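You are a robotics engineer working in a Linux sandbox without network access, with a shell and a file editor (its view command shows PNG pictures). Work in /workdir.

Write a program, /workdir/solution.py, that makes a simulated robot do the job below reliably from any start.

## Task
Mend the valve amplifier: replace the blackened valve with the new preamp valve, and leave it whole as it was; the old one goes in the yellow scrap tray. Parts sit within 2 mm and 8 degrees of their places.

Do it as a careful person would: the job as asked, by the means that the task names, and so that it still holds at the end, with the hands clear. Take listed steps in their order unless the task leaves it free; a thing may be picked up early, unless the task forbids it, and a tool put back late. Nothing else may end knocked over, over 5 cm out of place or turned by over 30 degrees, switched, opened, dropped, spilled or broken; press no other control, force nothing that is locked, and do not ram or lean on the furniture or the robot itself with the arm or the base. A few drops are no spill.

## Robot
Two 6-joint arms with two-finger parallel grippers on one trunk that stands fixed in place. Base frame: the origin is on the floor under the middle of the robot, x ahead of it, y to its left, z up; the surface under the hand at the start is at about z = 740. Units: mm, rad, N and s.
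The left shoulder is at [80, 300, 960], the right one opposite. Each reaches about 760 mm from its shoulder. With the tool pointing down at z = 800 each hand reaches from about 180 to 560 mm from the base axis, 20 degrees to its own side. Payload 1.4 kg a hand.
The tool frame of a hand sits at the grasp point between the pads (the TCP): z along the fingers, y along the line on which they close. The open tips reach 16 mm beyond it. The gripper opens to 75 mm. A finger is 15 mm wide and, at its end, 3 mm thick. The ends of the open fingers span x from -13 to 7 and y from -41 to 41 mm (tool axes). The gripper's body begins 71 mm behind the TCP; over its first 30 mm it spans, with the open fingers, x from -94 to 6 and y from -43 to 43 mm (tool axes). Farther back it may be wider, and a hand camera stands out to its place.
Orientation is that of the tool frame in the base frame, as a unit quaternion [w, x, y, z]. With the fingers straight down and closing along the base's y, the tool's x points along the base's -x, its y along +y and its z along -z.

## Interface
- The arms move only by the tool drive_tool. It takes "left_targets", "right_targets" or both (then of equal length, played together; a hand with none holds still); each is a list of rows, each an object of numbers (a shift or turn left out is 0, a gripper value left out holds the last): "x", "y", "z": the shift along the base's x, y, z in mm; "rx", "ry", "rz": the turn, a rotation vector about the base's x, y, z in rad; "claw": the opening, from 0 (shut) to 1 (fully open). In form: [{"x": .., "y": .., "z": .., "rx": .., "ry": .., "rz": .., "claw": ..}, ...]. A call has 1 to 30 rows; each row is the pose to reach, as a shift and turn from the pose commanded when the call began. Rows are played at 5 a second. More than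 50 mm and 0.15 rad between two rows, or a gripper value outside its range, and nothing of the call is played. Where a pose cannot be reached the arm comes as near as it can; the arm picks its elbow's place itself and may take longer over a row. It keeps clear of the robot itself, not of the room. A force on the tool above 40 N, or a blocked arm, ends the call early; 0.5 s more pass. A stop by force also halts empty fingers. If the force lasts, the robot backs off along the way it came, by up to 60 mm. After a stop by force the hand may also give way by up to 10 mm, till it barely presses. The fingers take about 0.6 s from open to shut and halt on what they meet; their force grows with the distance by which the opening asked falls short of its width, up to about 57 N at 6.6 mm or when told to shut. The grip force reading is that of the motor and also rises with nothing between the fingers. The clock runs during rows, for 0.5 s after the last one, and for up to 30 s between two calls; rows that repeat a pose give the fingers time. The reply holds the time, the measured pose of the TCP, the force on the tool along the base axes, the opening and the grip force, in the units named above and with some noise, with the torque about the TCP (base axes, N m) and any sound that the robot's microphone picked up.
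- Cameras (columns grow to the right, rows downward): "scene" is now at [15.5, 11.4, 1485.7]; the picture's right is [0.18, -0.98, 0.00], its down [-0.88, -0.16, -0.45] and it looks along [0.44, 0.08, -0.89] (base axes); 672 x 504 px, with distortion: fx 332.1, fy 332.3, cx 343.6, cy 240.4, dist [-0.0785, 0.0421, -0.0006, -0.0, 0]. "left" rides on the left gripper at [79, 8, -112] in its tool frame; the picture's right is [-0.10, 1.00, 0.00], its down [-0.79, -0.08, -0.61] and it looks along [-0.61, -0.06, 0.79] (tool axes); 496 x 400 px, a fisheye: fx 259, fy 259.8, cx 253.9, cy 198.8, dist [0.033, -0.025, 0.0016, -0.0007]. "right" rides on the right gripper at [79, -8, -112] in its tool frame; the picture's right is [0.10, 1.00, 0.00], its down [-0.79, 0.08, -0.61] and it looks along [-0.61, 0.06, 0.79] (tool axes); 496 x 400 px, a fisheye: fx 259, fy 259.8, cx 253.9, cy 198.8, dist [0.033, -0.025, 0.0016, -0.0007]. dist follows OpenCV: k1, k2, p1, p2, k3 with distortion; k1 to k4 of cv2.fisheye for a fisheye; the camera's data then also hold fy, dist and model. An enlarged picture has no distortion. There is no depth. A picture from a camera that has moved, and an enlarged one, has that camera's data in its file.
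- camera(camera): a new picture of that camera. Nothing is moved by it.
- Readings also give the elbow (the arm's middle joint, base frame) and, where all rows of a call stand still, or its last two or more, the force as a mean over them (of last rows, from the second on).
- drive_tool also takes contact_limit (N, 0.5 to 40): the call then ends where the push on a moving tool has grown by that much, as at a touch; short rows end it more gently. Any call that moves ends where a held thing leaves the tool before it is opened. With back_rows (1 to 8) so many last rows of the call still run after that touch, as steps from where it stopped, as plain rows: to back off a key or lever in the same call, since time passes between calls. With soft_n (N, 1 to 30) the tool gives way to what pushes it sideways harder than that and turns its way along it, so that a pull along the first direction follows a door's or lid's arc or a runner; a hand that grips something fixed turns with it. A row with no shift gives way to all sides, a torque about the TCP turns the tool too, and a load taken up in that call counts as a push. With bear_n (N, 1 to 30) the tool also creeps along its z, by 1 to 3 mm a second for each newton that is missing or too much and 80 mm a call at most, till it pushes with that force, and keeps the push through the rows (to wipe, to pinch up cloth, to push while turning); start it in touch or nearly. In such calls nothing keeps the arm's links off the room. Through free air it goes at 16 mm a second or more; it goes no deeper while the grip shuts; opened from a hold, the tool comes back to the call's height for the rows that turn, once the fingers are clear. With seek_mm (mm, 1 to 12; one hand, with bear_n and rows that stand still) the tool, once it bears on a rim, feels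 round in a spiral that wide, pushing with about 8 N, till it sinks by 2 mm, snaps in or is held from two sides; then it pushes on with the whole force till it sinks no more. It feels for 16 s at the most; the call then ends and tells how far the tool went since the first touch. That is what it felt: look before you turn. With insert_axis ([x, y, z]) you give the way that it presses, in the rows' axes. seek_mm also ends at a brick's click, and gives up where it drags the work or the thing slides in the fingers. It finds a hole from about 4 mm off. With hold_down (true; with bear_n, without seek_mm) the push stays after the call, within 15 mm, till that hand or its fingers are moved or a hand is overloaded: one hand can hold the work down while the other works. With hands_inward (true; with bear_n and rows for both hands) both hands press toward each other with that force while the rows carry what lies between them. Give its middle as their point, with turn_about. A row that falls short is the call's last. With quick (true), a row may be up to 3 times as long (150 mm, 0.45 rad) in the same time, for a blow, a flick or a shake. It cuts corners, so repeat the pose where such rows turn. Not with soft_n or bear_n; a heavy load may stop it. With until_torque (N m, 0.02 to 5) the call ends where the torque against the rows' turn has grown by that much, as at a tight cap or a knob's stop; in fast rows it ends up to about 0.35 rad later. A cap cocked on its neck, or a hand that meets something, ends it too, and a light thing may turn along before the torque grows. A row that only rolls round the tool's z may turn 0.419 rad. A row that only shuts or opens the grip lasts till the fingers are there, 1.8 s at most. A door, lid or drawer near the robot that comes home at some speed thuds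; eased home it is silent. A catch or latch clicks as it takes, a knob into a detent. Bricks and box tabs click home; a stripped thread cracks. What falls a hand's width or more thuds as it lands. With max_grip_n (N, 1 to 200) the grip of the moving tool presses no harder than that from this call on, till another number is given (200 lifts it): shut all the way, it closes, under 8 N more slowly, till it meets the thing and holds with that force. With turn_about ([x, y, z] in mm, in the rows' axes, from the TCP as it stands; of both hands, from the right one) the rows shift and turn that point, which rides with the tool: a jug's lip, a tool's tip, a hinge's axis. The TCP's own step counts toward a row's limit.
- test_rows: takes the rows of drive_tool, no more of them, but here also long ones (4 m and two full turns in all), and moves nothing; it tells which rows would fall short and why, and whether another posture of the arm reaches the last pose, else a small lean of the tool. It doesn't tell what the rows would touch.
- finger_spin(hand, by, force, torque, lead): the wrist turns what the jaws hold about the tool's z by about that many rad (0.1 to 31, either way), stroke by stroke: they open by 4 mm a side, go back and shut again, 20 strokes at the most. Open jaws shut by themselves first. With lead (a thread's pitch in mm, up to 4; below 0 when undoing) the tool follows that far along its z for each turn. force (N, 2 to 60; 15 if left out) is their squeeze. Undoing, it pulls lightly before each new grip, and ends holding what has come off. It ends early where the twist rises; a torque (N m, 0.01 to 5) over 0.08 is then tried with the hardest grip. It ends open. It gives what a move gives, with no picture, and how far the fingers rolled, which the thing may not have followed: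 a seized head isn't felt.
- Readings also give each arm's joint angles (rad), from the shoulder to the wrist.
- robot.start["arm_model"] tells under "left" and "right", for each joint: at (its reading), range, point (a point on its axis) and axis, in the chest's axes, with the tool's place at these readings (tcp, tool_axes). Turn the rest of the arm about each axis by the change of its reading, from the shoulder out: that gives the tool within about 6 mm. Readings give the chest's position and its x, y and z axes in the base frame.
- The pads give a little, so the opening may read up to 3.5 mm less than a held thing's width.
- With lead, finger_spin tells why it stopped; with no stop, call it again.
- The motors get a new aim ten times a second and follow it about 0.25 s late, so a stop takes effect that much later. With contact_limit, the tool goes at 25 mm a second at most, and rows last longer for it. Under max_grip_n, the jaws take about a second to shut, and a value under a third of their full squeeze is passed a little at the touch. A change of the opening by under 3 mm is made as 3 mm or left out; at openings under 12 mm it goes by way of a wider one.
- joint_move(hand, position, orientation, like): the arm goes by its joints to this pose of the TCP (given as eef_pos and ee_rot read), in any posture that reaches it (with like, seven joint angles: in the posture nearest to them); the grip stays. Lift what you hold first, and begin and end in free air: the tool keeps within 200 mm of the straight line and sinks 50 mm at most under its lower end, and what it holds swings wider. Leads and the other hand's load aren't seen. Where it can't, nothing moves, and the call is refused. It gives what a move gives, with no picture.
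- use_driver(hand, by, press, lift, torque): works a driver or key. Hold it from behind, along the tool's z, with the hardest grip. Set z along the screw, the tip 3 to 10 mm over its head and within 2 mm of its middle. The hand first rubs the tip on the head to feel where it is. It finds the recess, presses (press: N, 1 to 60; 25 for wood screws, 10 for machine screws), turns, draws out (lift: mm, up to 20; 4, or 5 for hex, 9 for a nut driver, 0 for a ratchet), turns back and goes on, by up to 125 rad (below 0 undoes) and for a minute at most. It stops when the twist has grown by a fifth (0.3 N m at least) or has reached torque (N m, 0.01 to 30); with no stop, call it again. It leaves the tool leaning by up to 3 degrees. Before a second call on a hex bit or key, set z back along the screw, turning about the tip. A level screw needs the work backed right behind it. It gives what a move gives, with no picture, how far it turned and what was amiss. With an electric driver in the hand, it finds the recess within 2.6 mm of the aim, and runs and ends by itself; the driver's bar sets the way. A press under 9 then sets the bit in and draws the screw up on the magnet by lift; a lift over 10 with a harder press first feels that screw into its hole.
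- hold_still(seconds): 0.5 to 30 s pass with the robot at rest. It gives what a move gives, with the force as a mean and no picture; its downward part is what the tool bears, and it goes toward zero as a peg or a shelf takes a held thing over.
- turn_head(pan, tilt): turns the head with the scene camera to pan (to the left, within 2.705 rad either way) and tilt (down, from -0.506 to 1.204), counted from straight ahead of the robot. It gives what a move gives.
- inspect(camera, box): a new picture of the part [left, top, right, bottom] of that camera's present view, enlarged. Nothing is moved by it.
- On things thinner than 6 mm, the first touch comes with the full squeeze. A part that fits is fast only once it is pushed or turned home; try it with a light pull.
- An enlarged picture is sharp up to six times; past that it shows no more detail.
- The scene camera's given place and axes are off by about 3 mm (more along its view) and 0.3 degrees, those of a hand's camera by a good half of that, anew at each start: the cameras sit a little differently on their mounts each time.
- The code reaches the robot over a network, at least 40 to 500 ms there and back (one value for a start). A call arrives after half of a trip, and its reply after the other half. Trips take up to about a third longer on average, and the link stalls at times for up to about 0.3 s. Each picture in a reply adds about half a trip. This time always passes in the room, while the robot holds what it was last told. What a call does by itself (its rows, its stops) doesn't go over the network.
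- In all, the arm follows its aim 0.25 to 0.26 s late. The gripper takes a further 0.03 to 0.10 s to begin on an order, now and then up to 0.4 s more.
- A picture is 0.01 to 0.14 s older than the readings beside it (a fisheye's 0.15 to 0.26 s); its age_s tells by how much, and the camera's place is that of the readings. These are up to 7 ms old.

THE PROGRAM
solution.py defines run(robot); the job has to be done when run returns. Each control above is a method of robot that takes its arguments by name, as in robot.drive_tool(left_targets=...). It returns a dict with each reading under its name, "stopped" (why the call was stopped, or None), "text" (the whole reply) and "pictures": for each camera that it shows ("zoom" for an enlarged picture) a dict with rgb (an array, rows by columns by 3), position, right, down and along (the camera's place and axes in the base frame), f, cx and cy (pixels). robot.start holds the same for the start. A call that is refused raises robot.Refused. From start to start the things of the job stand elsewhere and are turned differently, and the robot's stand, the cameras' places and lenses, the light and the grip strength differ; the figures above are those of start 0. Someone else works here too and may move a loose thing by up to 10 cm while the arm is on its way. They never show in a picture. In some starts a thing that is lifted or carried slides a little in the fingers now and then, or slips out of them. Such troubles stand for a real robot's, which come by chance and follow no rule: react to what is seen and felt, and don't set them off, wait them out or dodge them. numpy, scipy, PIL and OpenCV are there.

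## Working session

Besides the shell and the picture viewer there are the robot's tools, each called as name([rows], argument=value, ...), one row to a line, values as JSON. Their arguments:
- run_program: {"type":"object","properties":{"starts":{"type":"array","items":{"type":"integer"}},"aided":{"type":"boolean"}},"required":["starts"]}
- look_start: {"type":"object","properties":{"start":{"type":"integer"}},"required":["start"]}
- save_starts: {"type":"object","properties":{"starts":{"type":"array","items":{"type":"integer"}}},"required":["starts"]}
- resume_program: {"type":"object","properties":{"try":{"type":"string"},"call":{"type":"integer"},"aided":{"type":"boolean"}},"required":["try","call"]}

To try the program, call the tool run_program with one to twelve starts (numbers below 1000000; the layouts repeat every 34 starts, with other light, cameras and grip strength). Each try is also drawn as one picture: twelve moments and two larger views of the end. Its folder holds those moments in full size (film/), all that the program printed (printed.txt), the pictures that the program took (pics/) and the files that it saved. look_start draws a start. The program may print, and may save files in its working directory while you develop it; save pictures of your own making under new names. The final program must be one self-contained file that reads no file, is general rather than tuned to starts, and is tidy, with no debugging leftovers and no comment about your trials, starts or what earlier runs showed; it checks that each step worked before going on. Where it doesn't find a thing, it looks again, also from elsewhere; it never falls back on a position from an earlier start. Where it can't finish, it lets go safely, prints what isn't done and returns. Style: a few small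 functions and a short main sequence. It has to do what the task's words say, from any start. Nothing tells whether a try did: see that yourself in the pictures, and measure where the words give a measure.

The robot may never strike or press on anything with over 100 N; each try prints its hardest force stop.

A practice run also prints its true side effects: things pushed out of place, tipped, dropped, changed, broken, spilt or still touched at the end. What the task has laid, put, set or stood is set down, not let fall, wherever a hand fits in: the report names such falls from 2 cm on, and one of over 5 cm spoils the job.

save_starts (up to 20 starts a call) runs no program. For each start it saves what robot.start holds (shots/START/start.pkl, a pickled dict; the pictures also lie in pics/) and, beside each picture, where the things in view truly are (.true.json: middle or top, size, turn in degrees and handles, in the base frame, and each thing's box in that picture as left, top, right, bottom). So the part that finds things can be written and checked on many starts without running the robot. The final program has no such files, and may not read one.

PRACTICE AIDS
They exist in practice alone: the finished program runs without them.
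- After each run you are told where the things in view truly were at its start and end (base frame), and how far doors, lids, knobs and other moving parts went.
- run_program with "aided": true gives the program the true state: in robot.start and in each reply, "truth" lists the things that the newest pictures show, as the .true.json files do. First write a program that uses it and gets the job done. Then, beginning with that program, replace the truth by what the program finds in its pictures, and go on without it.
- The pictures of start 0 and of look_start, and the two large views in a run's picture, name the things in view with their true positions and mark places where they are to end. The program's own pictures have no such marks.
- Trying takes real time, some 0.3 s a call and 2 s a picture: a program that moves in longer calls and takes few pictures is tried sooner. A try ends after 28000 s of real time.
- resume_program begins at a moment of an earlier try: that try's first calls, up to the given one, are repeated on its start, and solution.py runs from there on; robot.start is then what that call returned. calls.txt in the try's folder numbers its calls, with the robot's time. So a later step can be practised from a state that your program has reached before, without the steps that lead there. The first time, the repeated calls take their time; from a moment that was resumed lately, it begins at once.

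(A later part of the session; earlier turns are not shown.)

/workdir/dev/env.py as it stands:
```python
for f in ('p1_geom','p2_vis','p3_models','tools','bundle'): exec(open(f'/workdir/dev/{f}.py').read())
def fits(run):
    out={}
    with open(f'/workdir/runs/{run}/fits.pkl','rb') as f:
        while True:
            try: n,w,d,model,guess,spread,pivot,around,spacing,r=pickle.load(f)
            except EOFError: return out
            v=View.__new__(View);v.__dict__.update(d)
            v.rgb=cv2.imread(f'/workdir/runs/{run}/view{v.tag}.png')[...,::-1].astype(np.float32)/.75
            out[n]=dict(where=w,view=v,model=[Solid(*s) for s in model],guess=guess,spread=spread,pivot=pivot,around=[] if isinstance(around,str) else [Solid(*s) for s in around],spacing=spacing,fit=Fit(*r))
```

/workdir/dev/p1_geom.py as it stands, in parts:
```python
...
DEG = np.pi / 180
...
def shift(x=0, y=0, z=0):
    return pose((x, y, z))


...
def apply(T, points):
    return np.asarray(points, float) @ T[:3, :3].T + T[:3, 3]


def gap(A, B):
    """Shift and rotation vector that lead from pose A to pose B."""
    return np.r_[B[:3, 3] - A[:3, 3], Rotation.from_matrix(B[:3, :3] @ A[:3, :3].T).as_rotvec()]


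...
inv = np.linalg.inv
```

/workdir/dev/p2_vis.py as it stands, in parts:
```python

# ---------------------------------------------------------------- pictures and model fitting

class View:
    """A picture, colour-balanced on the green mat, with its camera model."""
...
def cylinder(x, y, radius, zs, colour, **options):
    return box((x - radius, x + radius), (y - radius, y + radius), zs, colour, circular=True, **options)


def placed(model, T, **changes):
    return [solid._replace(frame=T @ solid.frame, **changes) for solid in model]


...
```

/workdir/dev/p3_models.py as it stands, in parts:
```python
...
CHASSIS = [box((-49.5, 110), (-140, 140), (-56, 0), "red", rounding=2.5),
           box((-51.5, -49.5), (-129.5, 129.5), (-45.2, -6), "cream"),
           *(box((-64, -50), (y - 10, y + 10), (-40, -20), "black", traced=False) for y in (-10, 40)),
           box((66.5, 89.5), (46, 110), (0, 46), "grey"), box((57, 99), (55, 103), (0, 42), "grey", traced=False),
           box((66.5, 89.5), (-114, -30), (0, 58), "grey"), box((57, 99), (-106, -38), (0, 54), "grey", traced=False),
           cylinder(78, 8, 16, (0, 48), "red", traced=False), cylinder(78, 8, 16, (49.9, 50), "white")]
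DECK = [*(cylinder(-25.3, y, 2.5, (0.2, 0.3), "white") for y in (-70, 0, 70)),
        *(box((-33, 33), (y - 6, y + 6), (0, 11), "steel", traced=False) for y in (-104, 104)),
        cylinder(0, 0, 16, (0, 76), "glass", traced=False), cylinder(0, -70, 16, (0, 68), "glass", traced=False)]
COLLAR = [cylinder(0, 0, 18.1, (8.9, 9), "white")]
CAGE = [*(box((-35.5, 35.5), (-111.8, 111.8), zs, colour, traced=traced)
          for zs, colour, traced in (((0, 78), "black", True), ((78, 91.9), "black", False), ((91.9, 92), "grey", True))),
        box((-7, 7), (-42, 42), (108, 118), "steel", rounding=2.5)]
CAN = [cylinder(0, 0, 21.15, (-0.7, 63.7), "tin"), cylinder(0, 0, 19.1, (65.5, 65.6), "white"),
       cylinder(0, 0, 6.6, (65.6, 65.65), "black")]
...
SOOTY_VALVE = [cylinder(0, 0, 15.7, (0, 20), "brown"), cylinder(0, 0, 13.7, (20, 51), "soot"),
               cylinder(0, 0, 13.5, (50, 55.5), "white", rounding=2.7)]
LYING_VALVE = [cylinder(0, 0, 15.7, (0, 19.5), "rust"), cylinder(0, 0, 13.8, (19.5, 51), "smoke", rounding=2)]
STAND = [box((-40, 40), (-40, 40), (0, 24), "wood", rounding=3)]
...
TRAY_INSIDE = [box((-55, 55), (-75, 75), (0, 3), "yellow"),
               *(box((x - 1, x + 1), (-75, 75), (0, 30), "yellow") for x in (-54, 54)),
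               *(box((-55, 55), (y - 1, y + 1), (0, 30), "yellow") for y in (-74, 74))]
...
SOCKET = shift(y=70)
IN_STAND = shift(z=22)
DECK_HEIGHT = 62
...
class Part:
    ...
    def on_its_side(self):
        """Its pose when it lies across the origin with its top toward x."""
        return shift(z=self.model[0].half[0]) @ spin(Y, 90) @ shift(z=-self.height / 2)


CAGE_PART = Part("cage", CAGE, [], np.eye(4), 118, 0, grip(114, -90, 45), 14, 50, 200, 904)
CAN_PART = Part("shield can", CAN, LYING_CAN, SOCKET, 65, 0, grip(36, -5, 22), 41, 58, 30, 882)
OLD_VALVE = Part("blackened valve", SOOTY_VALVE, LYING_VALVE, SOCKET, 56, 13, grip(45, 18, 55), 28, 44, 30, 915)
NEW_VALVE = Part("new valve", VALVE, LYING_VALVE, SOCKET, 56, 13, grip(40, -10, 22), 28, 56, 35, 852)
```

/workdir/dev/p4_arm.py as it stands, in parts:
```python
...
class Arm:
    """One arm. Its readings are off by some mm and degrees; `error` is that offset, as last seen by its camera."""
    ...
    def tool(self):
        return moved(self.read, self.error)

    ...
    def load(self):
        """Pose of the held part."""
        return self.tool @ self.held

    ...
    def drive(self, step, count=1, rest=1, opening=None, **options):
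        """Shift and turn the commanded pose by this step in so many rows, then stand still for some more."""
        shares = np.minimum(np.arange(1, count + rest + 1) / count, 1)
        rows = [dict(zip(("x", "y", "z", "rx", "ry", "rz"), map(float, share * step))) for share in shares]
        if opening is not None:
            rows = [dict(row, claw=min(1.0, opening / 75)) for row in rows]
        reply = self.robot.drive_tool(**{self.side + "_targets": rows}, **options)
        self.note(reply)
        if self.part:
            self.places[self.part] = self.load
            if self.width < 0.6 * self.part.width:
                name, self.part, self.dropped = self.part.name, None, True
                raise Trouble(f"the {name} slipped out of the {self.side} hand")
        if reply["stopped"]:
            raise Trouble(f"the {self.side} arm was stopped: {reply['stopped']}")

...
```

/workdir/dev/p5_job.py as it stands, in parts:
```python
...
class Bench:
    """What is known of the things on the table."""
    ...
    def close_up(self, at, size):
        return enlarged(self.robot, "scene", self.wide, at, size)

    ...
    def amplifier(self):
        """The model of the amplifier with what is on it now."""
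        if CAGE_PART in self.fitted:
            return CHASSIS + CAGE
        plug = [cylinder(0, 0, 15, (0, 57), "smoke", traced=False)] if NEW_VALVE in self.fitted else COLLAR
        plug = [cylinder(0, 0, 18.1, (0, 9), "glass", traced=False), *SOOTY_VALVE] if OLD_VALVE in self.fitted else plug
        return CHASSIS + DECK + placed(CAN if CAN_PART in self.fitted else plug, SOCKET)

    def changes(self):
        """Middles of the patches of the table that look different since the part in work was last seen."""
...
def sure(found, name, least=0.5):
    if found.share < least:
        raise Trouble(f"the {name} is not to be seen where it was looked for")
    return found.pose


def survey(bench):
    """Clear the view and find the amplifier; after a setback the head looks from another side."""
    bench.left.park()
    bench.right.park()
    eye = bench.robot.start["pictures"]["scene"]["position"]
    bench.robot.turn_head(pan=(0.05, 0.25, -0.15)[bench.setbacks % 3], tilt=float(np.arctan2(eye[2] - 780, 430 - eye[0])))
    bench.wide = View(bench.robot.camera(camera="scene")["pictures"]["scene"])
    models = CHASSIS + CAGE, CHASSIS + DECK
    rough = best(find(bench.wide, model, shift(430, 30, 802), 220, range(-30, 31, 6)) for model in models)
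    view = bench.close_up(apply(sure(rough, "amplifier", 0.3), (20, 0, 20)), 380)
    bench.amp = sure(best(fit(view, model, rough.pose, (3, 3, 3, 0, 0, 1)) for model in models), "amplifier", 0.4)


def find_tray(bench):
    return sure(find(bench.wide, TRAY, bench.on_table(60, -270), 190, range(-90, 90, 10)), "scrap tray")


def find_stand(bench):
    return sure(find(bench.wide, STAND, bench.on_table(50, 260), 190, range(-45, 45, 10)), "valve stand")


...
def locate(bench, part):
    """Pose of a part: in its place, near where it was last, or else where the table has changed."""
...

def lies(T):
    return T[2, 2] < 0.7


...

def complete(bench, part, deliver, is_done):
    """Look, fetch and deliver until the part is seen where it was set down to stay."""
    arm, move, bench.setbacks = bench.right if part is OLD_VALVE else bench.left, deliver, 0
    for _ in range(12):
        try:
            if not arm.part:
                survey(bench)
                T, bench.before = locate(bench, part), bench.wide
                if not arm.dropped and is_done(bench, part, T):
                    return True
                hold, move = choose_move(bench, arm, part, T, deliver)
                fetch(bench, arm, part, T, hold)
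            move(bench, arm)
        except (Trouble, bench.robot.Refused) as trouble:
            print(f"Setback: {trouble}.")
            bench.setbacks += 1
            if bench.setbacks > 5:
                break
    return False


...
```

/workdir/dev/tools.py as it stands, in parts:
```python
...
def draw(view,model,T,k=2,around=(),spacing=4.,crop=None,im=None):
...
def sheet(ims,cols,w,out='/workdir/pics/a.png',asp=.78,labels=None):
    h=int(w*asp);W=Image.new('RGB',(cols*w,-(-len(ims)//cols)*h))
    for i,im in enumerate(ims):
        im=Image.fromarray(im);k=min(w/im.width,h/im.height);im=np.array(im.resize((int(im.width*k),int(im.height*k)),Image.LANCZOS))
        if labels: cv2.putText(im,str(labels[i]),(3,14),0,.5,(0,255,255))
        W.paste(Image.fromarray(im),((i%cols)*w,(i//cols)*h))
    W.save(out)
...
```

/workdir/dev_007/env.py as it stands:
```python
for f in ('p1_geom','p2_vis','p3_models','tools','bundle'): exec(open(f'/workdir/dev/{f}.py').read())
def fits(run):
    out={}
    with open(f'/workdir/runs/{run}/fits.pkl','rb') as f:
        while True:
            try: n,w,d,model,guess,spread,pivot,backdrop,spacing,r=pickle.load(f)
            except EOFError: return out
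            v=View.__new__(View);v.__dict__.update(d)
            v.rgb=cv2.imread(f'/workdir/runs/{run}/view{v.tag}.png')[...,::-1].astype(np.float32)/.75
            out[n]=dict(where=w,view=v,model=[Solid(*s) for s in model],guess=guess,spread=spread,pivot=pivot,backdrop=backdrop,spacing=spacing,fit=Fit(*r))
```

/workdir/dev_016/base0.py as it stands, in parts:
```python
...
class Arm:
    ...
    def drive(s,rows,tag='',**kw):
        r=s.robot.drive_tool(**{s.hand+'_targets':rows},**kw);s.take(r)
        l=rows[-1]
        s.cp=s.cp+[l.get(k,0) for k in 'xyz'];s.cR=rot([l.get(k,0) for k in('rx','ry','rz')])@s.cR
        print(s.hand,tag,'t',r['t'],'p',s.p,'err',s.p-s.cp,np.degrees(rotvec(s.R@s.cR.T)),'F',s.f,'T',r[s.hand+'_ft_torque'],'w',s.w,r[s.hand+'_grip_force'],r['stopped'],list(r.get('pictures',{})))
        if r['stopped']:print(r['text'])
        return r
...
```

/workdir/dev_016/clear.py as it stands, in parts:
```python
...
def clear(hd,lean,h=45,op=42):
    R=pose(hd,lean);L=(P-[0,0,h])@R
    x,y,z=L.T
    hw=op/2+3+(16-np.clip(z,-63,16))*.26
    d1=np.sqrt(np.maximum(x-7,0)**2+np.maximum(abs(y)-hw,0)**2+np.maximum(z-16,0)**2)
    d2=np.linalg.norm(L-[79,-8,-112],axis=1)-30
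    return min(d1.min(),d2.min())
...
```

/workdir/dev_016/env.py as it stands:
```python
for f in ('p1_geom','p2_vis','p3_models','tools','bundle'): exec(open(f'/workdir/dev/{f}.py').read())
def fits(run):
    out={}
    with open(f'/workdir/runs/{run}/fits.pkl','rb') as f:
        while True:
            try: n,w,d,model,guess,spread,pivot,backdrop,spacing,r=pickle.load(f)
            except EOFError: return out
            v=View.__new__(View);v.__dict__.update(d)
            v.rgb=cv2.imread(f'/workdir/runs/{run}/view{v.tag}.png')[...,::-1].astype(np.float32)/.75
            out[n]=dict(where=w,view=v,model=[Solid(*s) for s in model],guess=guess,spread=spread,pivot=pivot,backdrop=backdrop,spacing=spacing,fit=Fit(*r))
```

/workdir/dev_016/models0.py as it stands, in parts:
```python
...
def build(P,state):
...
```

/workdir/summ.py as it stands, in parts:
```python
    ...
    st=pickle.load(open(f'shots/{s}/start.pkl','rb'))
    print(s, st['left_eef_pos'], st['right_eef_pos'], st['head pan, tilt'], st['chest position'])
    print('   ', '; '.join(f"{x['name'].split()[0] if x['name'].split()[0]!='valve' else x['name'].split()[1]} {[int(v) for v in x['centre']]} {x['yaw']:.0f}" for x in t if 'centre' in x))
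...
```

```bash
cd /workdir && cat > dev/pz_debug.py <<'E'


# ---- development logging
import pickle, sys, time, copy, base64, zlib
np.set_printoptions(precision=1, suppress=True, linewidth=200)
STD = ("t:", "left_", "right_", "chest", "head pan", "left joints allow", "right joints allow")
NCALL = [0]; LAST = {}
def s6(g): return np.r_[g[:3], g[3:] / DEG]
def p6(T): return np.r_[T[:3, 3], Rotation.from_matrix(T[:3, :3]).as_rotvec() / DEG]
def callers(depth):
    f = sys._getframe(depth); names = []
    while f and f.f_code.co_name not in ("run", "complete"):
        names.append(f.f_code.co_name); f = f.f_back
    return names
def where():
    return "<".join([n for n in callers(3) if n not in ("<genexpr>", "<lambda>", "drive2", "_survey")][:5])
_drive = Arm.drive
def drive(self, step, count=1, rest=1, opening=None, **o):
    before = self.read
    try: _drive(self, step, count, rest, opening, **o)
    finally:
        r = LAST["reply"]
        extra = [l for l in r["text"].split("\n") if not l.startswith(STD + ("stops so far",))]
        print(f"#{NCALL[0]} {r['t']} {self.side[0]} {where()} tool", self.tool[:3, 3], "cmd", s6(step), "short", s6(step - gap(before, self.read)), "F", np.array(r[self.side + "_force"]), "w", self.width, r[self.side + "_grip_force"], *extra, *(["STOPPED", r["stopped"]] if r["stopped"] else []))
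Arm.drive = drive
_fit, _best, _find = fit, best, find
NF = [0]; ARGS = {}
def log_fit(r, w):
    if id(r) not in ARGS: return
    _, view, model, guess, spread, around, pivot, spacing = ARGS[id(r)]
    NF[0] += 1
    print(f"   fit{NF[0]} {w} pose", p6(r.pose), "d", s6(gap(guess, r.pose)), f"share {r.share:.2f} n {r.count}")
    if not hasattr(view, "tag"):
        view.tag = NF[0]
        cv2.imwrite(f"view{view.tag}.png", np.clip(view.rgb[..., ::-1] * 0.75, 0, 255).astype(np.uint8))
    d = {k: v for k, v in view.__dict__.items() if k not in ("rgb",)}
    with open("fits.pkl", "ab") as f:
        pickle.dump((NF[0], w, d, [tuple(s) for s in model], guess, spread, pivot, [tuple(s) for s in around], spacing, tuple(r)), f)
def fit(view, model, guess, spread, around=(), pivot=None, spacing=4.0):
    r = _fit(view, model, guess, spread, around, pivot, spacing)
    ARGS[id(r)] = (r, view, model, guess, spread, around, pivot, spacing)
    while len(ARGS) > 600: ARGS.pop(next(iter(ARGS)))
    if callers(2)[0] not in ("<genexpr>", "find"): log_fit(r, where())
    return r
def best(fits):
    r = _best(fits); c = callers(2)
    if c[0] != "find" or c[2] != "<genexpr>": log_fit(r, "best<" + where())
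    return r
def find(*a, **k): return _find(*a, **k)
class Counting:
    def __init__(s, robot): s.r = robot; s.start = robot.start; s.Refused = robot.Refused
    def __getattr__(s, k):
        f = getattr(s.r, k)
        def g(**kw):
            NCALL[0] += 1
            r = LAST["reply"] = f(**kw)
            if "truth" in r and r.get("pictures"):
                now = {t['name']: f"{t['name'].replace('valve','').split()[0]} {[int(v) for v in t['centre']]} {t['yaw']+90:.0f} {t['tilt']}" for t in r["truth"] if "centre" in t}
                new = [v for n, v in now.items() if SEEN.get(n) != v]; SEEN.update(now)
                if new: print("      truth", "; ".join(new))
            if k != "drive_tool" and "heard" in r["text"]: print("      HEARD", [l for l in r["text"].split("\n") if "heard" in l])
            return r
        return g
SEEN = {}
def dump(bench):
    def enc(v):
        if isinstance(v, Part): return ("Part", v.name)
        if isinstance(v, View): return ("View", dict(v.__dict__, rgb=cv2.imencode(".jpg", np.clip(v.rgb * .75, 0, 255).astype(np.uint8))[1] if v is bench.before else None))
        if isinstance(v, set): return {enc(x) for x in v}
        if isinstance(v, dict): return {enc(k): enc(x) for k, x in v.items()}
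        return v
    return base64.b64encode(zlib.compress(pickle.dumps([enc({k: v for k, v in o.__dict__.items() if k not in ("robot", "left", "right")}) for o in (bench, bench.left, bench.right)]))).decode()
def undump(robot, text):
    def dec(v):
        if isinstance(v, tuple) and len(v) == 2 and isinstance(v[0], str):
            if v[0] == "Part": return next(p for p in globals().values() if isinstance(p, Part) and p.name == v[1])
            if v[0] == "View":
                w = View.__new__(View); w.__dict__.update(v[1]); w.__dict__.pop("tag", None)
                if w.rgb is not None: w.rgb = cv2.imdecode(w.rgb, 1).astype(np.float32) / .75
                return w
        if isinstance(v, set): return {dec(x) for x in v}
        if isinstance(v, dict): return {dec(k): dec(x) for k, x in v.items()}
        return v
    objs = [Bench.__new__(Bench), Arm.__new__(Arm), Arm.__new__(Arm)]
    for o, d in zip(objs, pickle.loads(zlib.decompress(base64.b64decode(text)))):
        o.__dict__.update(dec(d)); o.robot = robot
    objs[0].left, objs[0].right = objs[1:]
    objs[1].places = objs[2].places = objs[0].places
    return objs[0]
RESUME = None; STEP = [-1]
_complete, _survey = complete, survey
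def complete(bench, *a):
    STEP[0] += 1
    print("=====", f"step{STEP[0]}", "after call", NCALL[0], f"cpu {time.process_time():.0f}")
    return _complete(bench, *a)
def survey(bench):
    print(f"--- survey step{STEP[0]} after call {NCALL[0]}")
    with open("states.txt", "a") as o: o.write(f"{STEP[0]} {NCALL[0]} {dump(bench)}\n")
    _survey(bench)
_run = run
def run(robot):
    global JOB, Bench
    robot = Counting(robot)
    if RESUME:
        STEP[0], NCALL[0] = RESUME[0] - 1, RESUME[1]
        bench = undump(robot, RESUME[2]); Bench = lambda robot: bench
        JOB = JOB[RESUME[0]:]
        if "EXPERIMENT" in globals(): return EXPERIMENT(bench)
    _run(robot)
    print("t", LAST["reply"].get("t"), f"cpu {time.process_time():.0f}")
    print(' ' * 3000)
E
cat > resume.sh <<'E'
#!/bin/bash
# resume.sh run-prefix call [extra parts]
cd /workdir; read n c s <<< "$(grep -E "^[0-9] $2 " runs/$(ls runs | grep "^$1" | head -n 1)/states.txt | tail -n 1)"
echo "RESUME = ($n, $c, '$s')" > dev/t_tmp.py; shift; shift; ./build.sh pz_debug.py t_tmp.py $@; echo step $n call $c
E
cat > lg.sh <<'E'
#!/bin/bash
# lg.sh run from-step to-step : compact log
f=/workdir/runs/$(ls /workdir/runs | grep "^$1" | head -n 1)/printed.txt
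awk -v a="===== step$2" -v b="===== step$3" 'index($0,a)==1{p=1} (length(b)>10 && index($0,b)==1){p=0} p' $f | sed -E 's/ stops so far.*//; s/^(#[0-9]+) [0-9.]+ /\1 /; s/\[ +/[/g; s/ +/ /g; s/(cmd \[[^ ]+ [^ ]+ [^ ]+) [^]]*\]/\1]/; s/(short \[[^ ]+ [^ ]+ [^ ]+) [^]]*\]/\1]/; s/ pose / /; s/ tool / /'
E
cat > dev/t16.py <<'E'
# offline check of survey/look_for/see_load pieces on logged pictures
exec(open('/workdir/dev/env.py').read())
for f in ('p4_arm','p5_job'): exec(open(f'/workdir/dev/{f}.py').read())
import time
def scenes(run): return sorted(glob.glob(f'/workdir/runs/{run}/pics/*_scene.png'))
cases={'016_start0':CAN_PART,'016_start5':CAN_PART,'016_start7':CAN_PART,'015_start2':CAN_PART,'016_start1':OLD_VALVE,'016_start10':NEW_VALVE,'016_start11':NEW_VALVE,'016_start13':NEW_VALVE,'016_start14':NEW_VALVE,'016_start16':OLD_VALVE,'016_start8':CAGE_PART,'015_start12':CAGE_PART,'015_start19':CAGE_PART,'016_start13 ':OLD_VALVE,'016_start14 ':OLD_VALVE,'016_start11 ':OLD_VALVE,'016_start10 ':CAN_PART}
at={'016_start0':(312,142),'016_start5':(303,189),'016_start7':(310,120),'015_start2':(363,110),'016_start1':(408,-196),'016_start10':(465,240),'016_start11':(505,260),'016_start13':(420,300),'016_start14':(449,169),'016_start16':(378,146),'016_start8':(260,-40),'015_start12':(270,-60),'015_start19':(330,10),'016_start13 ':(440,-197),'016_start14 ':(486,-257),'016_start11 ':(568,-212),'016_start10 ':(310,140)}
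_lf=look_for;LOG=[]
def look_for(*a):
    r=_lf(*a);LOG.append(r);return r
ims=[]
for run,part in cases.items():
    s=scenes(run.strip());b=Bench.__new__(Bench);b.before,b.wide=View(load(s[-2])),View(load(s[-1]))
    z=View(load(sorted(glob.glob(f'/workdir/runs/{run.strip()}/pics/*_zoom.png'))[-1]),b.wide.gain);b.close_up=lambda *a:z
    t=time.time();models=CHASSIS+CAGE,CHASSIS+DECK
    rough=best(find(b.wide,m,shift(430,30,802),220,range(-30,31,6)) for m in models)
    fine=best(fit(z,m,rough.pose,(3,3,3,0,0,1)) for m in models);b.amp=fine.pose
    old=[f for f in fits(run.strip()).values() if f['where']=='find_amplifier'][0]['fit'].pose
    t1=time.time();b.fitted=set();b.places={part:shift(*at[run],850)};LOG.clear()
    try: T=locate(b,part)
    except Trouble as e: print(e);T=np.eye(4)
    print(run,part.name,'amp %.2f %.2f'%(rough.share,fine.share),gap(old,b.amp)[:3],'%.1fs %.1fs'%(t1-t,time.time()-t1),apply(T,(0,0,part.height/2)),T[:3,2],['%.2f/%d'%(r.share,r.count) for r in LOG])
E
python3 dev/t16.py
```

```text
016_start0 shield can amp 0.81 0.78 [-0.39  0.25  0.95] 6.5s 9.3s [365.83 331.59 759.79] [-0.25 -0.97  0.  ] ['0.00/0', '0.15/40', '0.23/49', '0.98/152', '0.00/0']
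016_start5 shield can amp 0.79 0.72 [0.25 0.14 0.2 ] 6.5s 2.7s [307.99 237.52 763.58] [-0.38  0.92  0.  ] ['0.66/110']
016_start7 shield can amp 0.84 0.82 [-0.17  0.28  0.72] 6.9s 2.7s [293.04 104.53 764.89] [-0.83 -0.55  0.  ] ['0.66/116']
015_start2 shield can amp 0.84 0.84 [-0.07  0.04  0.36] 7.0s 2.7s [385.12  95.22 755.  ] [ 0.07 -1.    0.  ] ['0.67/107']
016_start1 blackened valve amp 0.83 0.74 [-0.19  0.11  0.8 ] 6.9s 6.9s [ 469.51 -202.78  760.24] [-1.  0.  0.] ['0.35/70', '0.60/81', '0.62/36']
016_start10 new valve amp 0.78 0.80 [-0.43  0.01  0.97] 7.6s 1.9s [514.95 207.38 760.26] [ 0.46 -0.89  0.  ] ['0.74/89']
016_start11 new valve amp 0.80 0.84 [-0.5   0.06  1.28] 7.7s 10.6s [445.63 239.99 755.37] [-0.95  0.31  0.  ] ['0.32/47', '0.00/0', '0.32/49', '0.64/59']
016_start13 new valve amp 0.79 0.70 [-0.08  0.25  0.76] 6.8s 7.5s [472.61 439.27 756.05] [-0.26 -0.97  0.  ] ['0.34/45', '0.12/20', '0.56/72', '0.30/45', '0.00/0']
016_start14 new valve amp 0.78 0.80 [-0.1   0.27  0.69] 6.3s 3.0s [448.28 165.14 841.77] [0. 0. 1.] ['0.87/92']
016_start16 blackened valve amp 0.81 0.73 [-0.22 -0.02  1.07] 6.5s 4.8s [370.85 141.96 848.88] [0. 0. 1.] ['0.45/92', '0.00/0']
016_start8 cage amp 0.79 0.70 [-0.2   0.36  0.89] 6.9s 3.3s [212.4  -66.12 798.96] [-0.02  0.01  1.  ] ['0.73/136']
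015_start12 cage amp 0.82 0.63 [-0.3   0.07  0.85] 6.8s 3.9s [252.64 -96.24 798.89] [-0.04  0.02  1.  ] ['0.81/251']
015_start19 cage amp 0.81 0.76 [-0.05  0.17  0.46] 7.1s 4.0s [286.02  -3.99 808.1 ] [ 0.01 -0.01  1.  ] ['0.77/225']
016_start13  blackened valve amp 0.79 0.70 [-0.08  0.25  0.76] 7.2s 8.3s [ 445.41 -198.16  756.91] [0.99 0.12 0.  ] ['0.55/82', '0.12/20', '0.56/72', '0.30/45', '0.00/0']
016_start14  blackened valve amp 0.78 0.80 [-0.1   0.27  0.69] 7.0s 2.6s [ 498.2  -258.51  754.02] [0.99 0.11 0.  ] ['0.65/86']
016_start11  blackened valve amp 0.80 0.84 [-0.5   0.06  1.28] 7.4s 8.6s [445.63 239.99 755.37] [-0.95  0.31  0.  ] ['0.46/69', '0.00/0', '0.32/49', '0.64/59']
016_start10  shield can amp 0.78 0.80 [-0.43  0.01  0.97] 7.1s 3.0s [315.52 137.12 777.32] [0. 0. 1.] ['0.89/83']
```

```bash
cd /workdir && python3 - <<'E'
p='/workdir/dev/p5_job.py';s=open(p).read()
a=s.index('    models = CHASSIS + CAGE, CHASSIS + DECK');b=s.index('def find_tray')
s=s[:a]+'''    for model in (CHASSIS + CAGE, CHASSIS + DECK)[::1 if CAGE_PART in bench.fitted else -1]:
        if bench.amp is None or bench.setbacks:
            rough = find(bench.wide, model, shift(430, 30, 802), 200, range(-30, 31, 6)).pose
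        else:
            rough = bench.amp
        found = fit(bench.close_up(apply(rough, (20, 0, 20)), 380), model, rough, (3, 3, 2, 0, 0, 1))
        if found.share > 0.55:
            break
    bench.amp = sure(found, "amplifier")


'''+s[b:]
open(p,'w').write(s)
E
cat > dev/t17.py <<'E'
exec(open('/workdir/dev/env.py').read())
for f in ('p4_arm','p5_job'): exec(open(f'/workdir/dev/{f}.py').read())
def scenes(run): return sorted(glob.glob(f'/workdir/runs/{run}/pics/*_scene.png'))
at={'016_start13':(440,-197),'016_start14':(486,-257),'016_start11':(568,-212),'016_start10':(487,-222)}
ims=[]
for M in (LYING_VALVE,[LYING_VALVE[0],*SOOTY_VALVE[1:]],[LYING_VALVE[0],cylinder(0,0,13.7,(20,51),'soot')]):
 OLD_VALVE.lying=M
 for run,p in at.items():
    s=scenes(run);b=Bench.__new__(Bench);b.wide=View(load(s[-1]))
    z=View(load(sorted(glob.glob(f'/workdir/runs/{run}/pics/*_zoom.png'))[-1]),b.wide.gain);b.close_up=lambda *a:z
    b.amp=[f for f in fits(run).values() if f['where']=='find_amplifier'][0]['fit'].pose
    around=b.around()+placed(TRAY_INSIDE,find_tray(b))
    r=look_for(b,OLD_VALVE,np.array([*p,760.]),around);print(run,r.share,r.count,apply(r.pose,(0,0,22)))
    ims.append(draw(z,M,r.pose,6,around,2,crop=15))
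sheet(ims,6,300,asp=1.2)
E
python3 dev/t17.py
```

```text
016_start13 0.5417720182374328 81 [ 439.69 -199.26  756.1 ]
016_start14 0.6459920496970186 86 [ 492.61 -259.41  753.4 ]
016_start11 0.4737855929135518 65 [ 575.68 -219.42  754.84]
016_start10 0.6424427170647801 89 [ 495.14 -229.32  758.06]
016_start13 0.5908256292145151 88 [ 437.94 -198.5   755.6 ]
016_start14 0.8381200418090335 112 [ 491.3  -258.67  753.51]
016_start11 0.6787356478677806 94 [ 573.68 -219.08  754.1 ]
016_start10 0.8128734706984027 114 [ 493.29 -228.79  758.51]
016_start13 0.6217147286363236 76 [ 439.74 -197.63  756.65]
016_start14 0.7729649320027151 95 [ 492.11 -258.4   754.1 ]
016_start11 0.6316500947630127 80 [ 574.38 -218.46  754.56]
016_start10 0.8098921700150595 103 [ 494.28 -228.34  759.27]
```

View /workdir/pics/a.png

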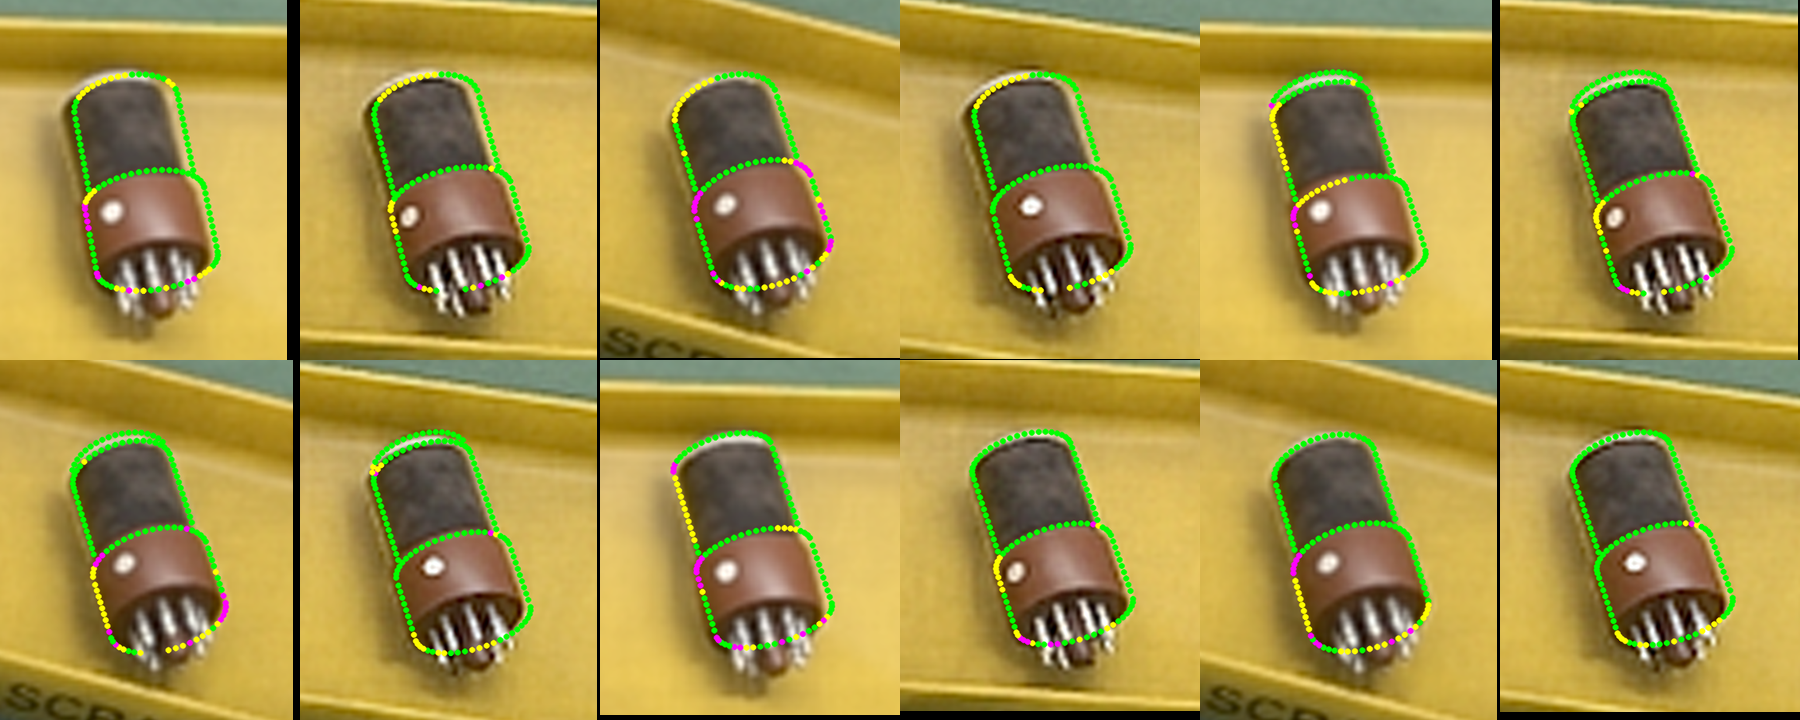

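```bash
cd /workdir && python3 - <<'E'
p='/workdir/dev/p5_job.py';s=open(p).read()
a=s.index('def look_for');b=s.index('def lies(')
s=s[:a]+'''def look_for(bench, part, spot, seats, around):
    """The best fit of the part near this spot: in one of its seats, or standing or lying on the table or the deck."""
    if part is CAGE_PART:
        rests, reach, spread, spacing = [(np.eye(4), CAGE, range(-60, 61, 10))], 150, (5, 5, 5, 4, 4, 5), 4
    else:
        rests = [(shift(z=part.pins), part.model, (-70,) if part is CAN_PART else range(-30, 31, 15)),
                 (part.on_its_side(), part.lying, range(0, 360, 30))]
        reach, spread, spacing = 45, (5, 5, 2, 0, 0, 10), 2
    x, y, _ = apply(inv(bench.amp), spot)
    view = bench.close_up(apply(bench.amp, (x, y, -20)), 320 + 2 * reach)
    for seat in seats:
        if np.linalg.norm((seat[:3, 3] - spot)[:2]) < reach:
            found = fit(view, part.model, seat, (2, 2, 2, 1, 1, 5), around, spacing=spacing)
            if found.share > 0.55 and np.linalg.norm(gap(seat, found.pose)[:3]) < 5:
                return found
    levels = [-DECK_HEIGHT, 0] if -130 < x < 160 and abs(y) < 190 else [-DECK_HEIGHT]
    return best(find(view, model, bench.amp @ shift(x, y, level), reach, turns, spread, around, spacing, rest)
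                for level in levels for rest, model, turns in rests)


def locate(bench, part):
    """Pose of a part: in its place, near where it was last, or else where the table has changed."""
    seats, around = [bench.amp @ part.home], bench.around()
    if part in bench.fitted:
        return seats[0]
    if part is OLD_VALVE:
        around += placed(TRAY_INSIDE, find_tray(bench))
    if part is NEW_VALVE:
        stand = find_stand(bench)
        seats, around = [stand @ IN_STAND, *seats], around + placed(STAND, stand @ shift(z=-2))
    if part not in bench.places:
        return seats[0]
    found = look_for(bench, part, apply(bench.places[part], (0, 0, part.height / 2)), seats, around)
    if found.share < 0.55:
        found = best([found, *(look_for(bench, part, spot, seats, around) for spot in bench.changes())])
    return sure(found, part.name, 0.4)


'''+s[b:]
s=s.replace('''        plug = [cylinder(0, 0, 15, (0, 57), "smoke", traced=False)] if NEW_VALVE in self.fitted else COLLAR
        plug = [cylinder(0, 0, 18.1, (0, 9), "glass", traced=False), *SOOTY_VALVE] if OLD_VALVE in self.fitted else plug
        return CHASSIS + DECK + placed(CAN if CAN_PART in self.fitted else plug, SOCKET)
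''','''        on_socket = [part.model for part in (CAN_PART, OLD_VALVE, NEW_VALVE) if part in self.fitted] + [COLLAR]
        return CHASSIS + DECK + placed(on_socket[0], SOCKET)
''')
open(p,'w').write(s)
p='/workdir/dev/p3_models.py';s=open(p).read()
s=s.replace('''        cylinder(0, 0, 16, (0, 76), "glass", traced=False), cylinder(0, -70, 16, (0, 68), "glass", traced=False)]''','''        *(cylinder(0, y, radius, (0, top), "glass", traced=False) for y, radius, top in ((-70, 16, 68), (0, 16, 76), (70, 18, 8.8)))]''')
s=s.replace('''SOOTY_VALVE, LYING_VALVE, SOCKET''','''SOOTY_VALVE, LYING_VALVE[:1] + SOOTY_VALVE[1:], SOCKET''')
open(p,'w').write(s)
E
./build.sh pz_debug.py
```

```text
(no output)
```

run_program(starts=[2,12,19,36], aided=true)

```text
start 2: the program ran to its end; ended at 447 s after 280 calls; force stops 0; side effects: none; picture: runs/017_start2/film.png
truly, at the start (base frame, mm): valve cage middle [477.0, 30.0, 861.0], turned -90.0 degrees; preamp valve middle [528.0, 276.0, 784.0], turned -94.0 degrees; power valve middle [477.0, 30.0, 833.0], turned -90.0 degrees; rectifier valve middle [477.0, -40.0, 829.0], turned -90.0 degrees; shield can middle [477.0, 100.0, 835.0], turned -90.0 degrees; yellow scrap tray top [561.0, -259.0, 744.0], turned -61.0 degrees; valve stand middle [528.0, 276.0, 752.0], turned -94.0 degrees; yellow scrap tray middle [561.0, -259.0, 755.0], turned -61.0 degrees; valve amplifier middle [500.0, 30.0, 800.0], turned -90.0 degrees
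truly, at the end (base frame, mm): valve cage middle [477.0, 29.0, 861.0], turned -90.0 degrees; power valve middle [477.0, 30.0, 833.0], turned -90.0 degrees; rectifier valve middle [477.0, -40.0, 829.0], turned -90.0 degrees; shield can middle [477.0, 100.0, 835.0], turned -93.0 degrees; blackened valve middle [568.0, -258.0, 760.0], turned -81.0 degrees; yellow scrap tray top [561.0, -259.0, 744.0], turned -61.0 degrees; valve stand middle [528.0, 276.0, 752.0], turned -94.0 degrees; yellow scrap tray middle [561.0, -259.0, 755.0], turned -61.0 degrees

start 12: the program ran to its end; ended at 196 s after 106 calls; force stops 0; side effects: none; picture: runs/017_start12/film.png
truly, at the start (base frame, mm): valve cage middle [377.0, 30.0, 861.0], turned -90.0 degrees; preamp valve middle [423.0, 269.0, 784.0], turned -87.0 degrees; power valve middle [377.0, 30.0, 833.0], turned -90.0 degrees; rectifier valve middle [377.0, -40.0, 829.0], turned -90.0 degrees; shield can middle [377.0, 100.0, 835.0], turned -90.0 degrees; yellow scrap tray top [444.0, -244.0, 744.0], turned -80.0 degrees; valve stand middle [423.0, 269.0, 752.0], turned -87.0 degrees; yellow scrap tray middle [444.0, -244.0, 755.0], turned -80.0 degrees; valve amplifier middle [400.0, 30.0, 800.0], turned -90.0 degrees; leaflet middle [642.0, 49.0, 873.0], turned -86.0 degrees
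truly, at the end (base frame, mm): valve cage middle [244.0, -143.0, 799.0], turned -90.0 degrees; preamp valve middle [423.0, 269.0, 784.0], turned -87.0 degrees; power valve middle [377.0, 30.0, 833.0], turned -90.0 degrees; rectifier valve middle [377.0, -40.0, 829.0], turned -90.0 degrees; shield can middle [245.0, 180.0, 760.0], turned -165.0 degrees; blackened valve middle [377.0, 100.0, 824.0], turned -90.0 degrees; yellow scrap tray top [444.0, -244.0, 744.0], turned -80.0 degrees; valve stand middle [423.0, 269.0, 752.0], turned -87.0 degrees; yellow scrap tray middle [444.0, -244.0, 755.0], turned -80.0 degrees; valve amplifier middle [400.0, 30.0, 800.0], turned -90.0 degrees

start 19: the program ran to its end; ended at 225 s after 124 calls; force stops 0; side effects: none; picture: runs/017_start19/film.png
truly, at the start (base frame, mm): valve cage middle [427.0, 80.0, 861.0], turned -90.0 degrees; preamp valve middle [474.0, 316.0, 784.0], turned -82.0 degrees; power valve middle [427.0, 80.0, 833.0], turned -90.0 degrees; rectifier valve middle [427.0, 10.0, 829.0], turned -90.0 degrees; shield can middle [427.0, 150.0, 835.0], turned -90.0 degrees; yellow scrap tray top [536.0, -218.0, 744.0], turned -60.0 degrees; valve stand middle [474.0, 316.0, 752.0], turned -82.0 degrees; yellow scrap tray middle [536.0, -218.0, 755.0], turned -60.0 degrees; valve amplifier middle [450.0, 80.0, 800.0], turned -90.0 degrees; leaflet middle [694.0, 181.0, 873.0], turned -95.0 degrees
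truly, at the end (base frame, mm): valve cage middle [293.0, -90.0, 799.0], turned -90.0 degrees; preamp valve middle [474.0, 316.0, 784.0], turned -82.0 degrees; power valve middle [427.0, 80.0, 833.0], turned -90.0 degrees; rectifier valve middle [427.0, 10.0, 829.0], turned -90.0 degrees; shield can middle [315.0, 190.0, 773.0], turned -160.0 degrees; blackened valve middle [427.0, 150.0, 824.0], turned -90.0 degrees; yellow scrap tray top [536.0, -218.0, 744.0], turned -60.0 degrees; valve stand middle [474.0, 316.0, 752.0], turned -82.0 degrees; yellow scrap tray middle [536.0, -218.0, 755.0], turned -60.0 degrees; valve amplifier middle [450.0, 80.0, 800.0], turned -90.0 degrees

start 36: the program ran to its end; ended at 404 s after 284 calls; force stops 0; side effects: none; picture: runs/017_start36/film.png
truly, at the start (base frame, mm): valve cage middle [477.0, 30.0, 861.0], turned -90.0 degrees; preamp valve middle [528.0, 276.0, 784.0], turned -94.0 degrees; power valve middle [477.0, 30.0, 833.0], turned -90.0 degrees; rectifier valve middle [477.0, -40.0, 829.0], turned -90.0 degrees; shield can middle [477.0, 100.0, 835.0], turned -90.0 degrees; yellow scrap tray top [561.0, -259.0, 744.0], turned -61.0 degrees; valve stand middle [528.0, 276.0, 752.0], turned -94.0 degrees; yellow scrap tray middle [561.0, -259.0, 755.0], turned -61.0 degrees; valve amplifier middle [500.0, 30.0, 800.0], turned -90.0 degrees
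truly, at the end (base frame, mm): valve cage middle [477.0, 30.0, 861.0], turned -90.0 degrees; power valve middle [477.0, 30.0, 833.0], turned -90.0 degrees; rectifier valve middle [477.0, -40.0, 829.0], turned -90.0 degrees; shield can middle [477.0, 100.0, 835.0], turned -95.0 degrees; blackened valve middle [563.0, -258.0, 759.0], turned -81.0 degrees; yellow scrap tray top [561.0, -259.0, 744.0], turned -61.0 degrees; valve stand middle [527.0, 277.0, 752.0], turned -94.0 degrees; yellow scrap tray middle [561.0, -259.0, 755.0], turned -61.0 degrees
```

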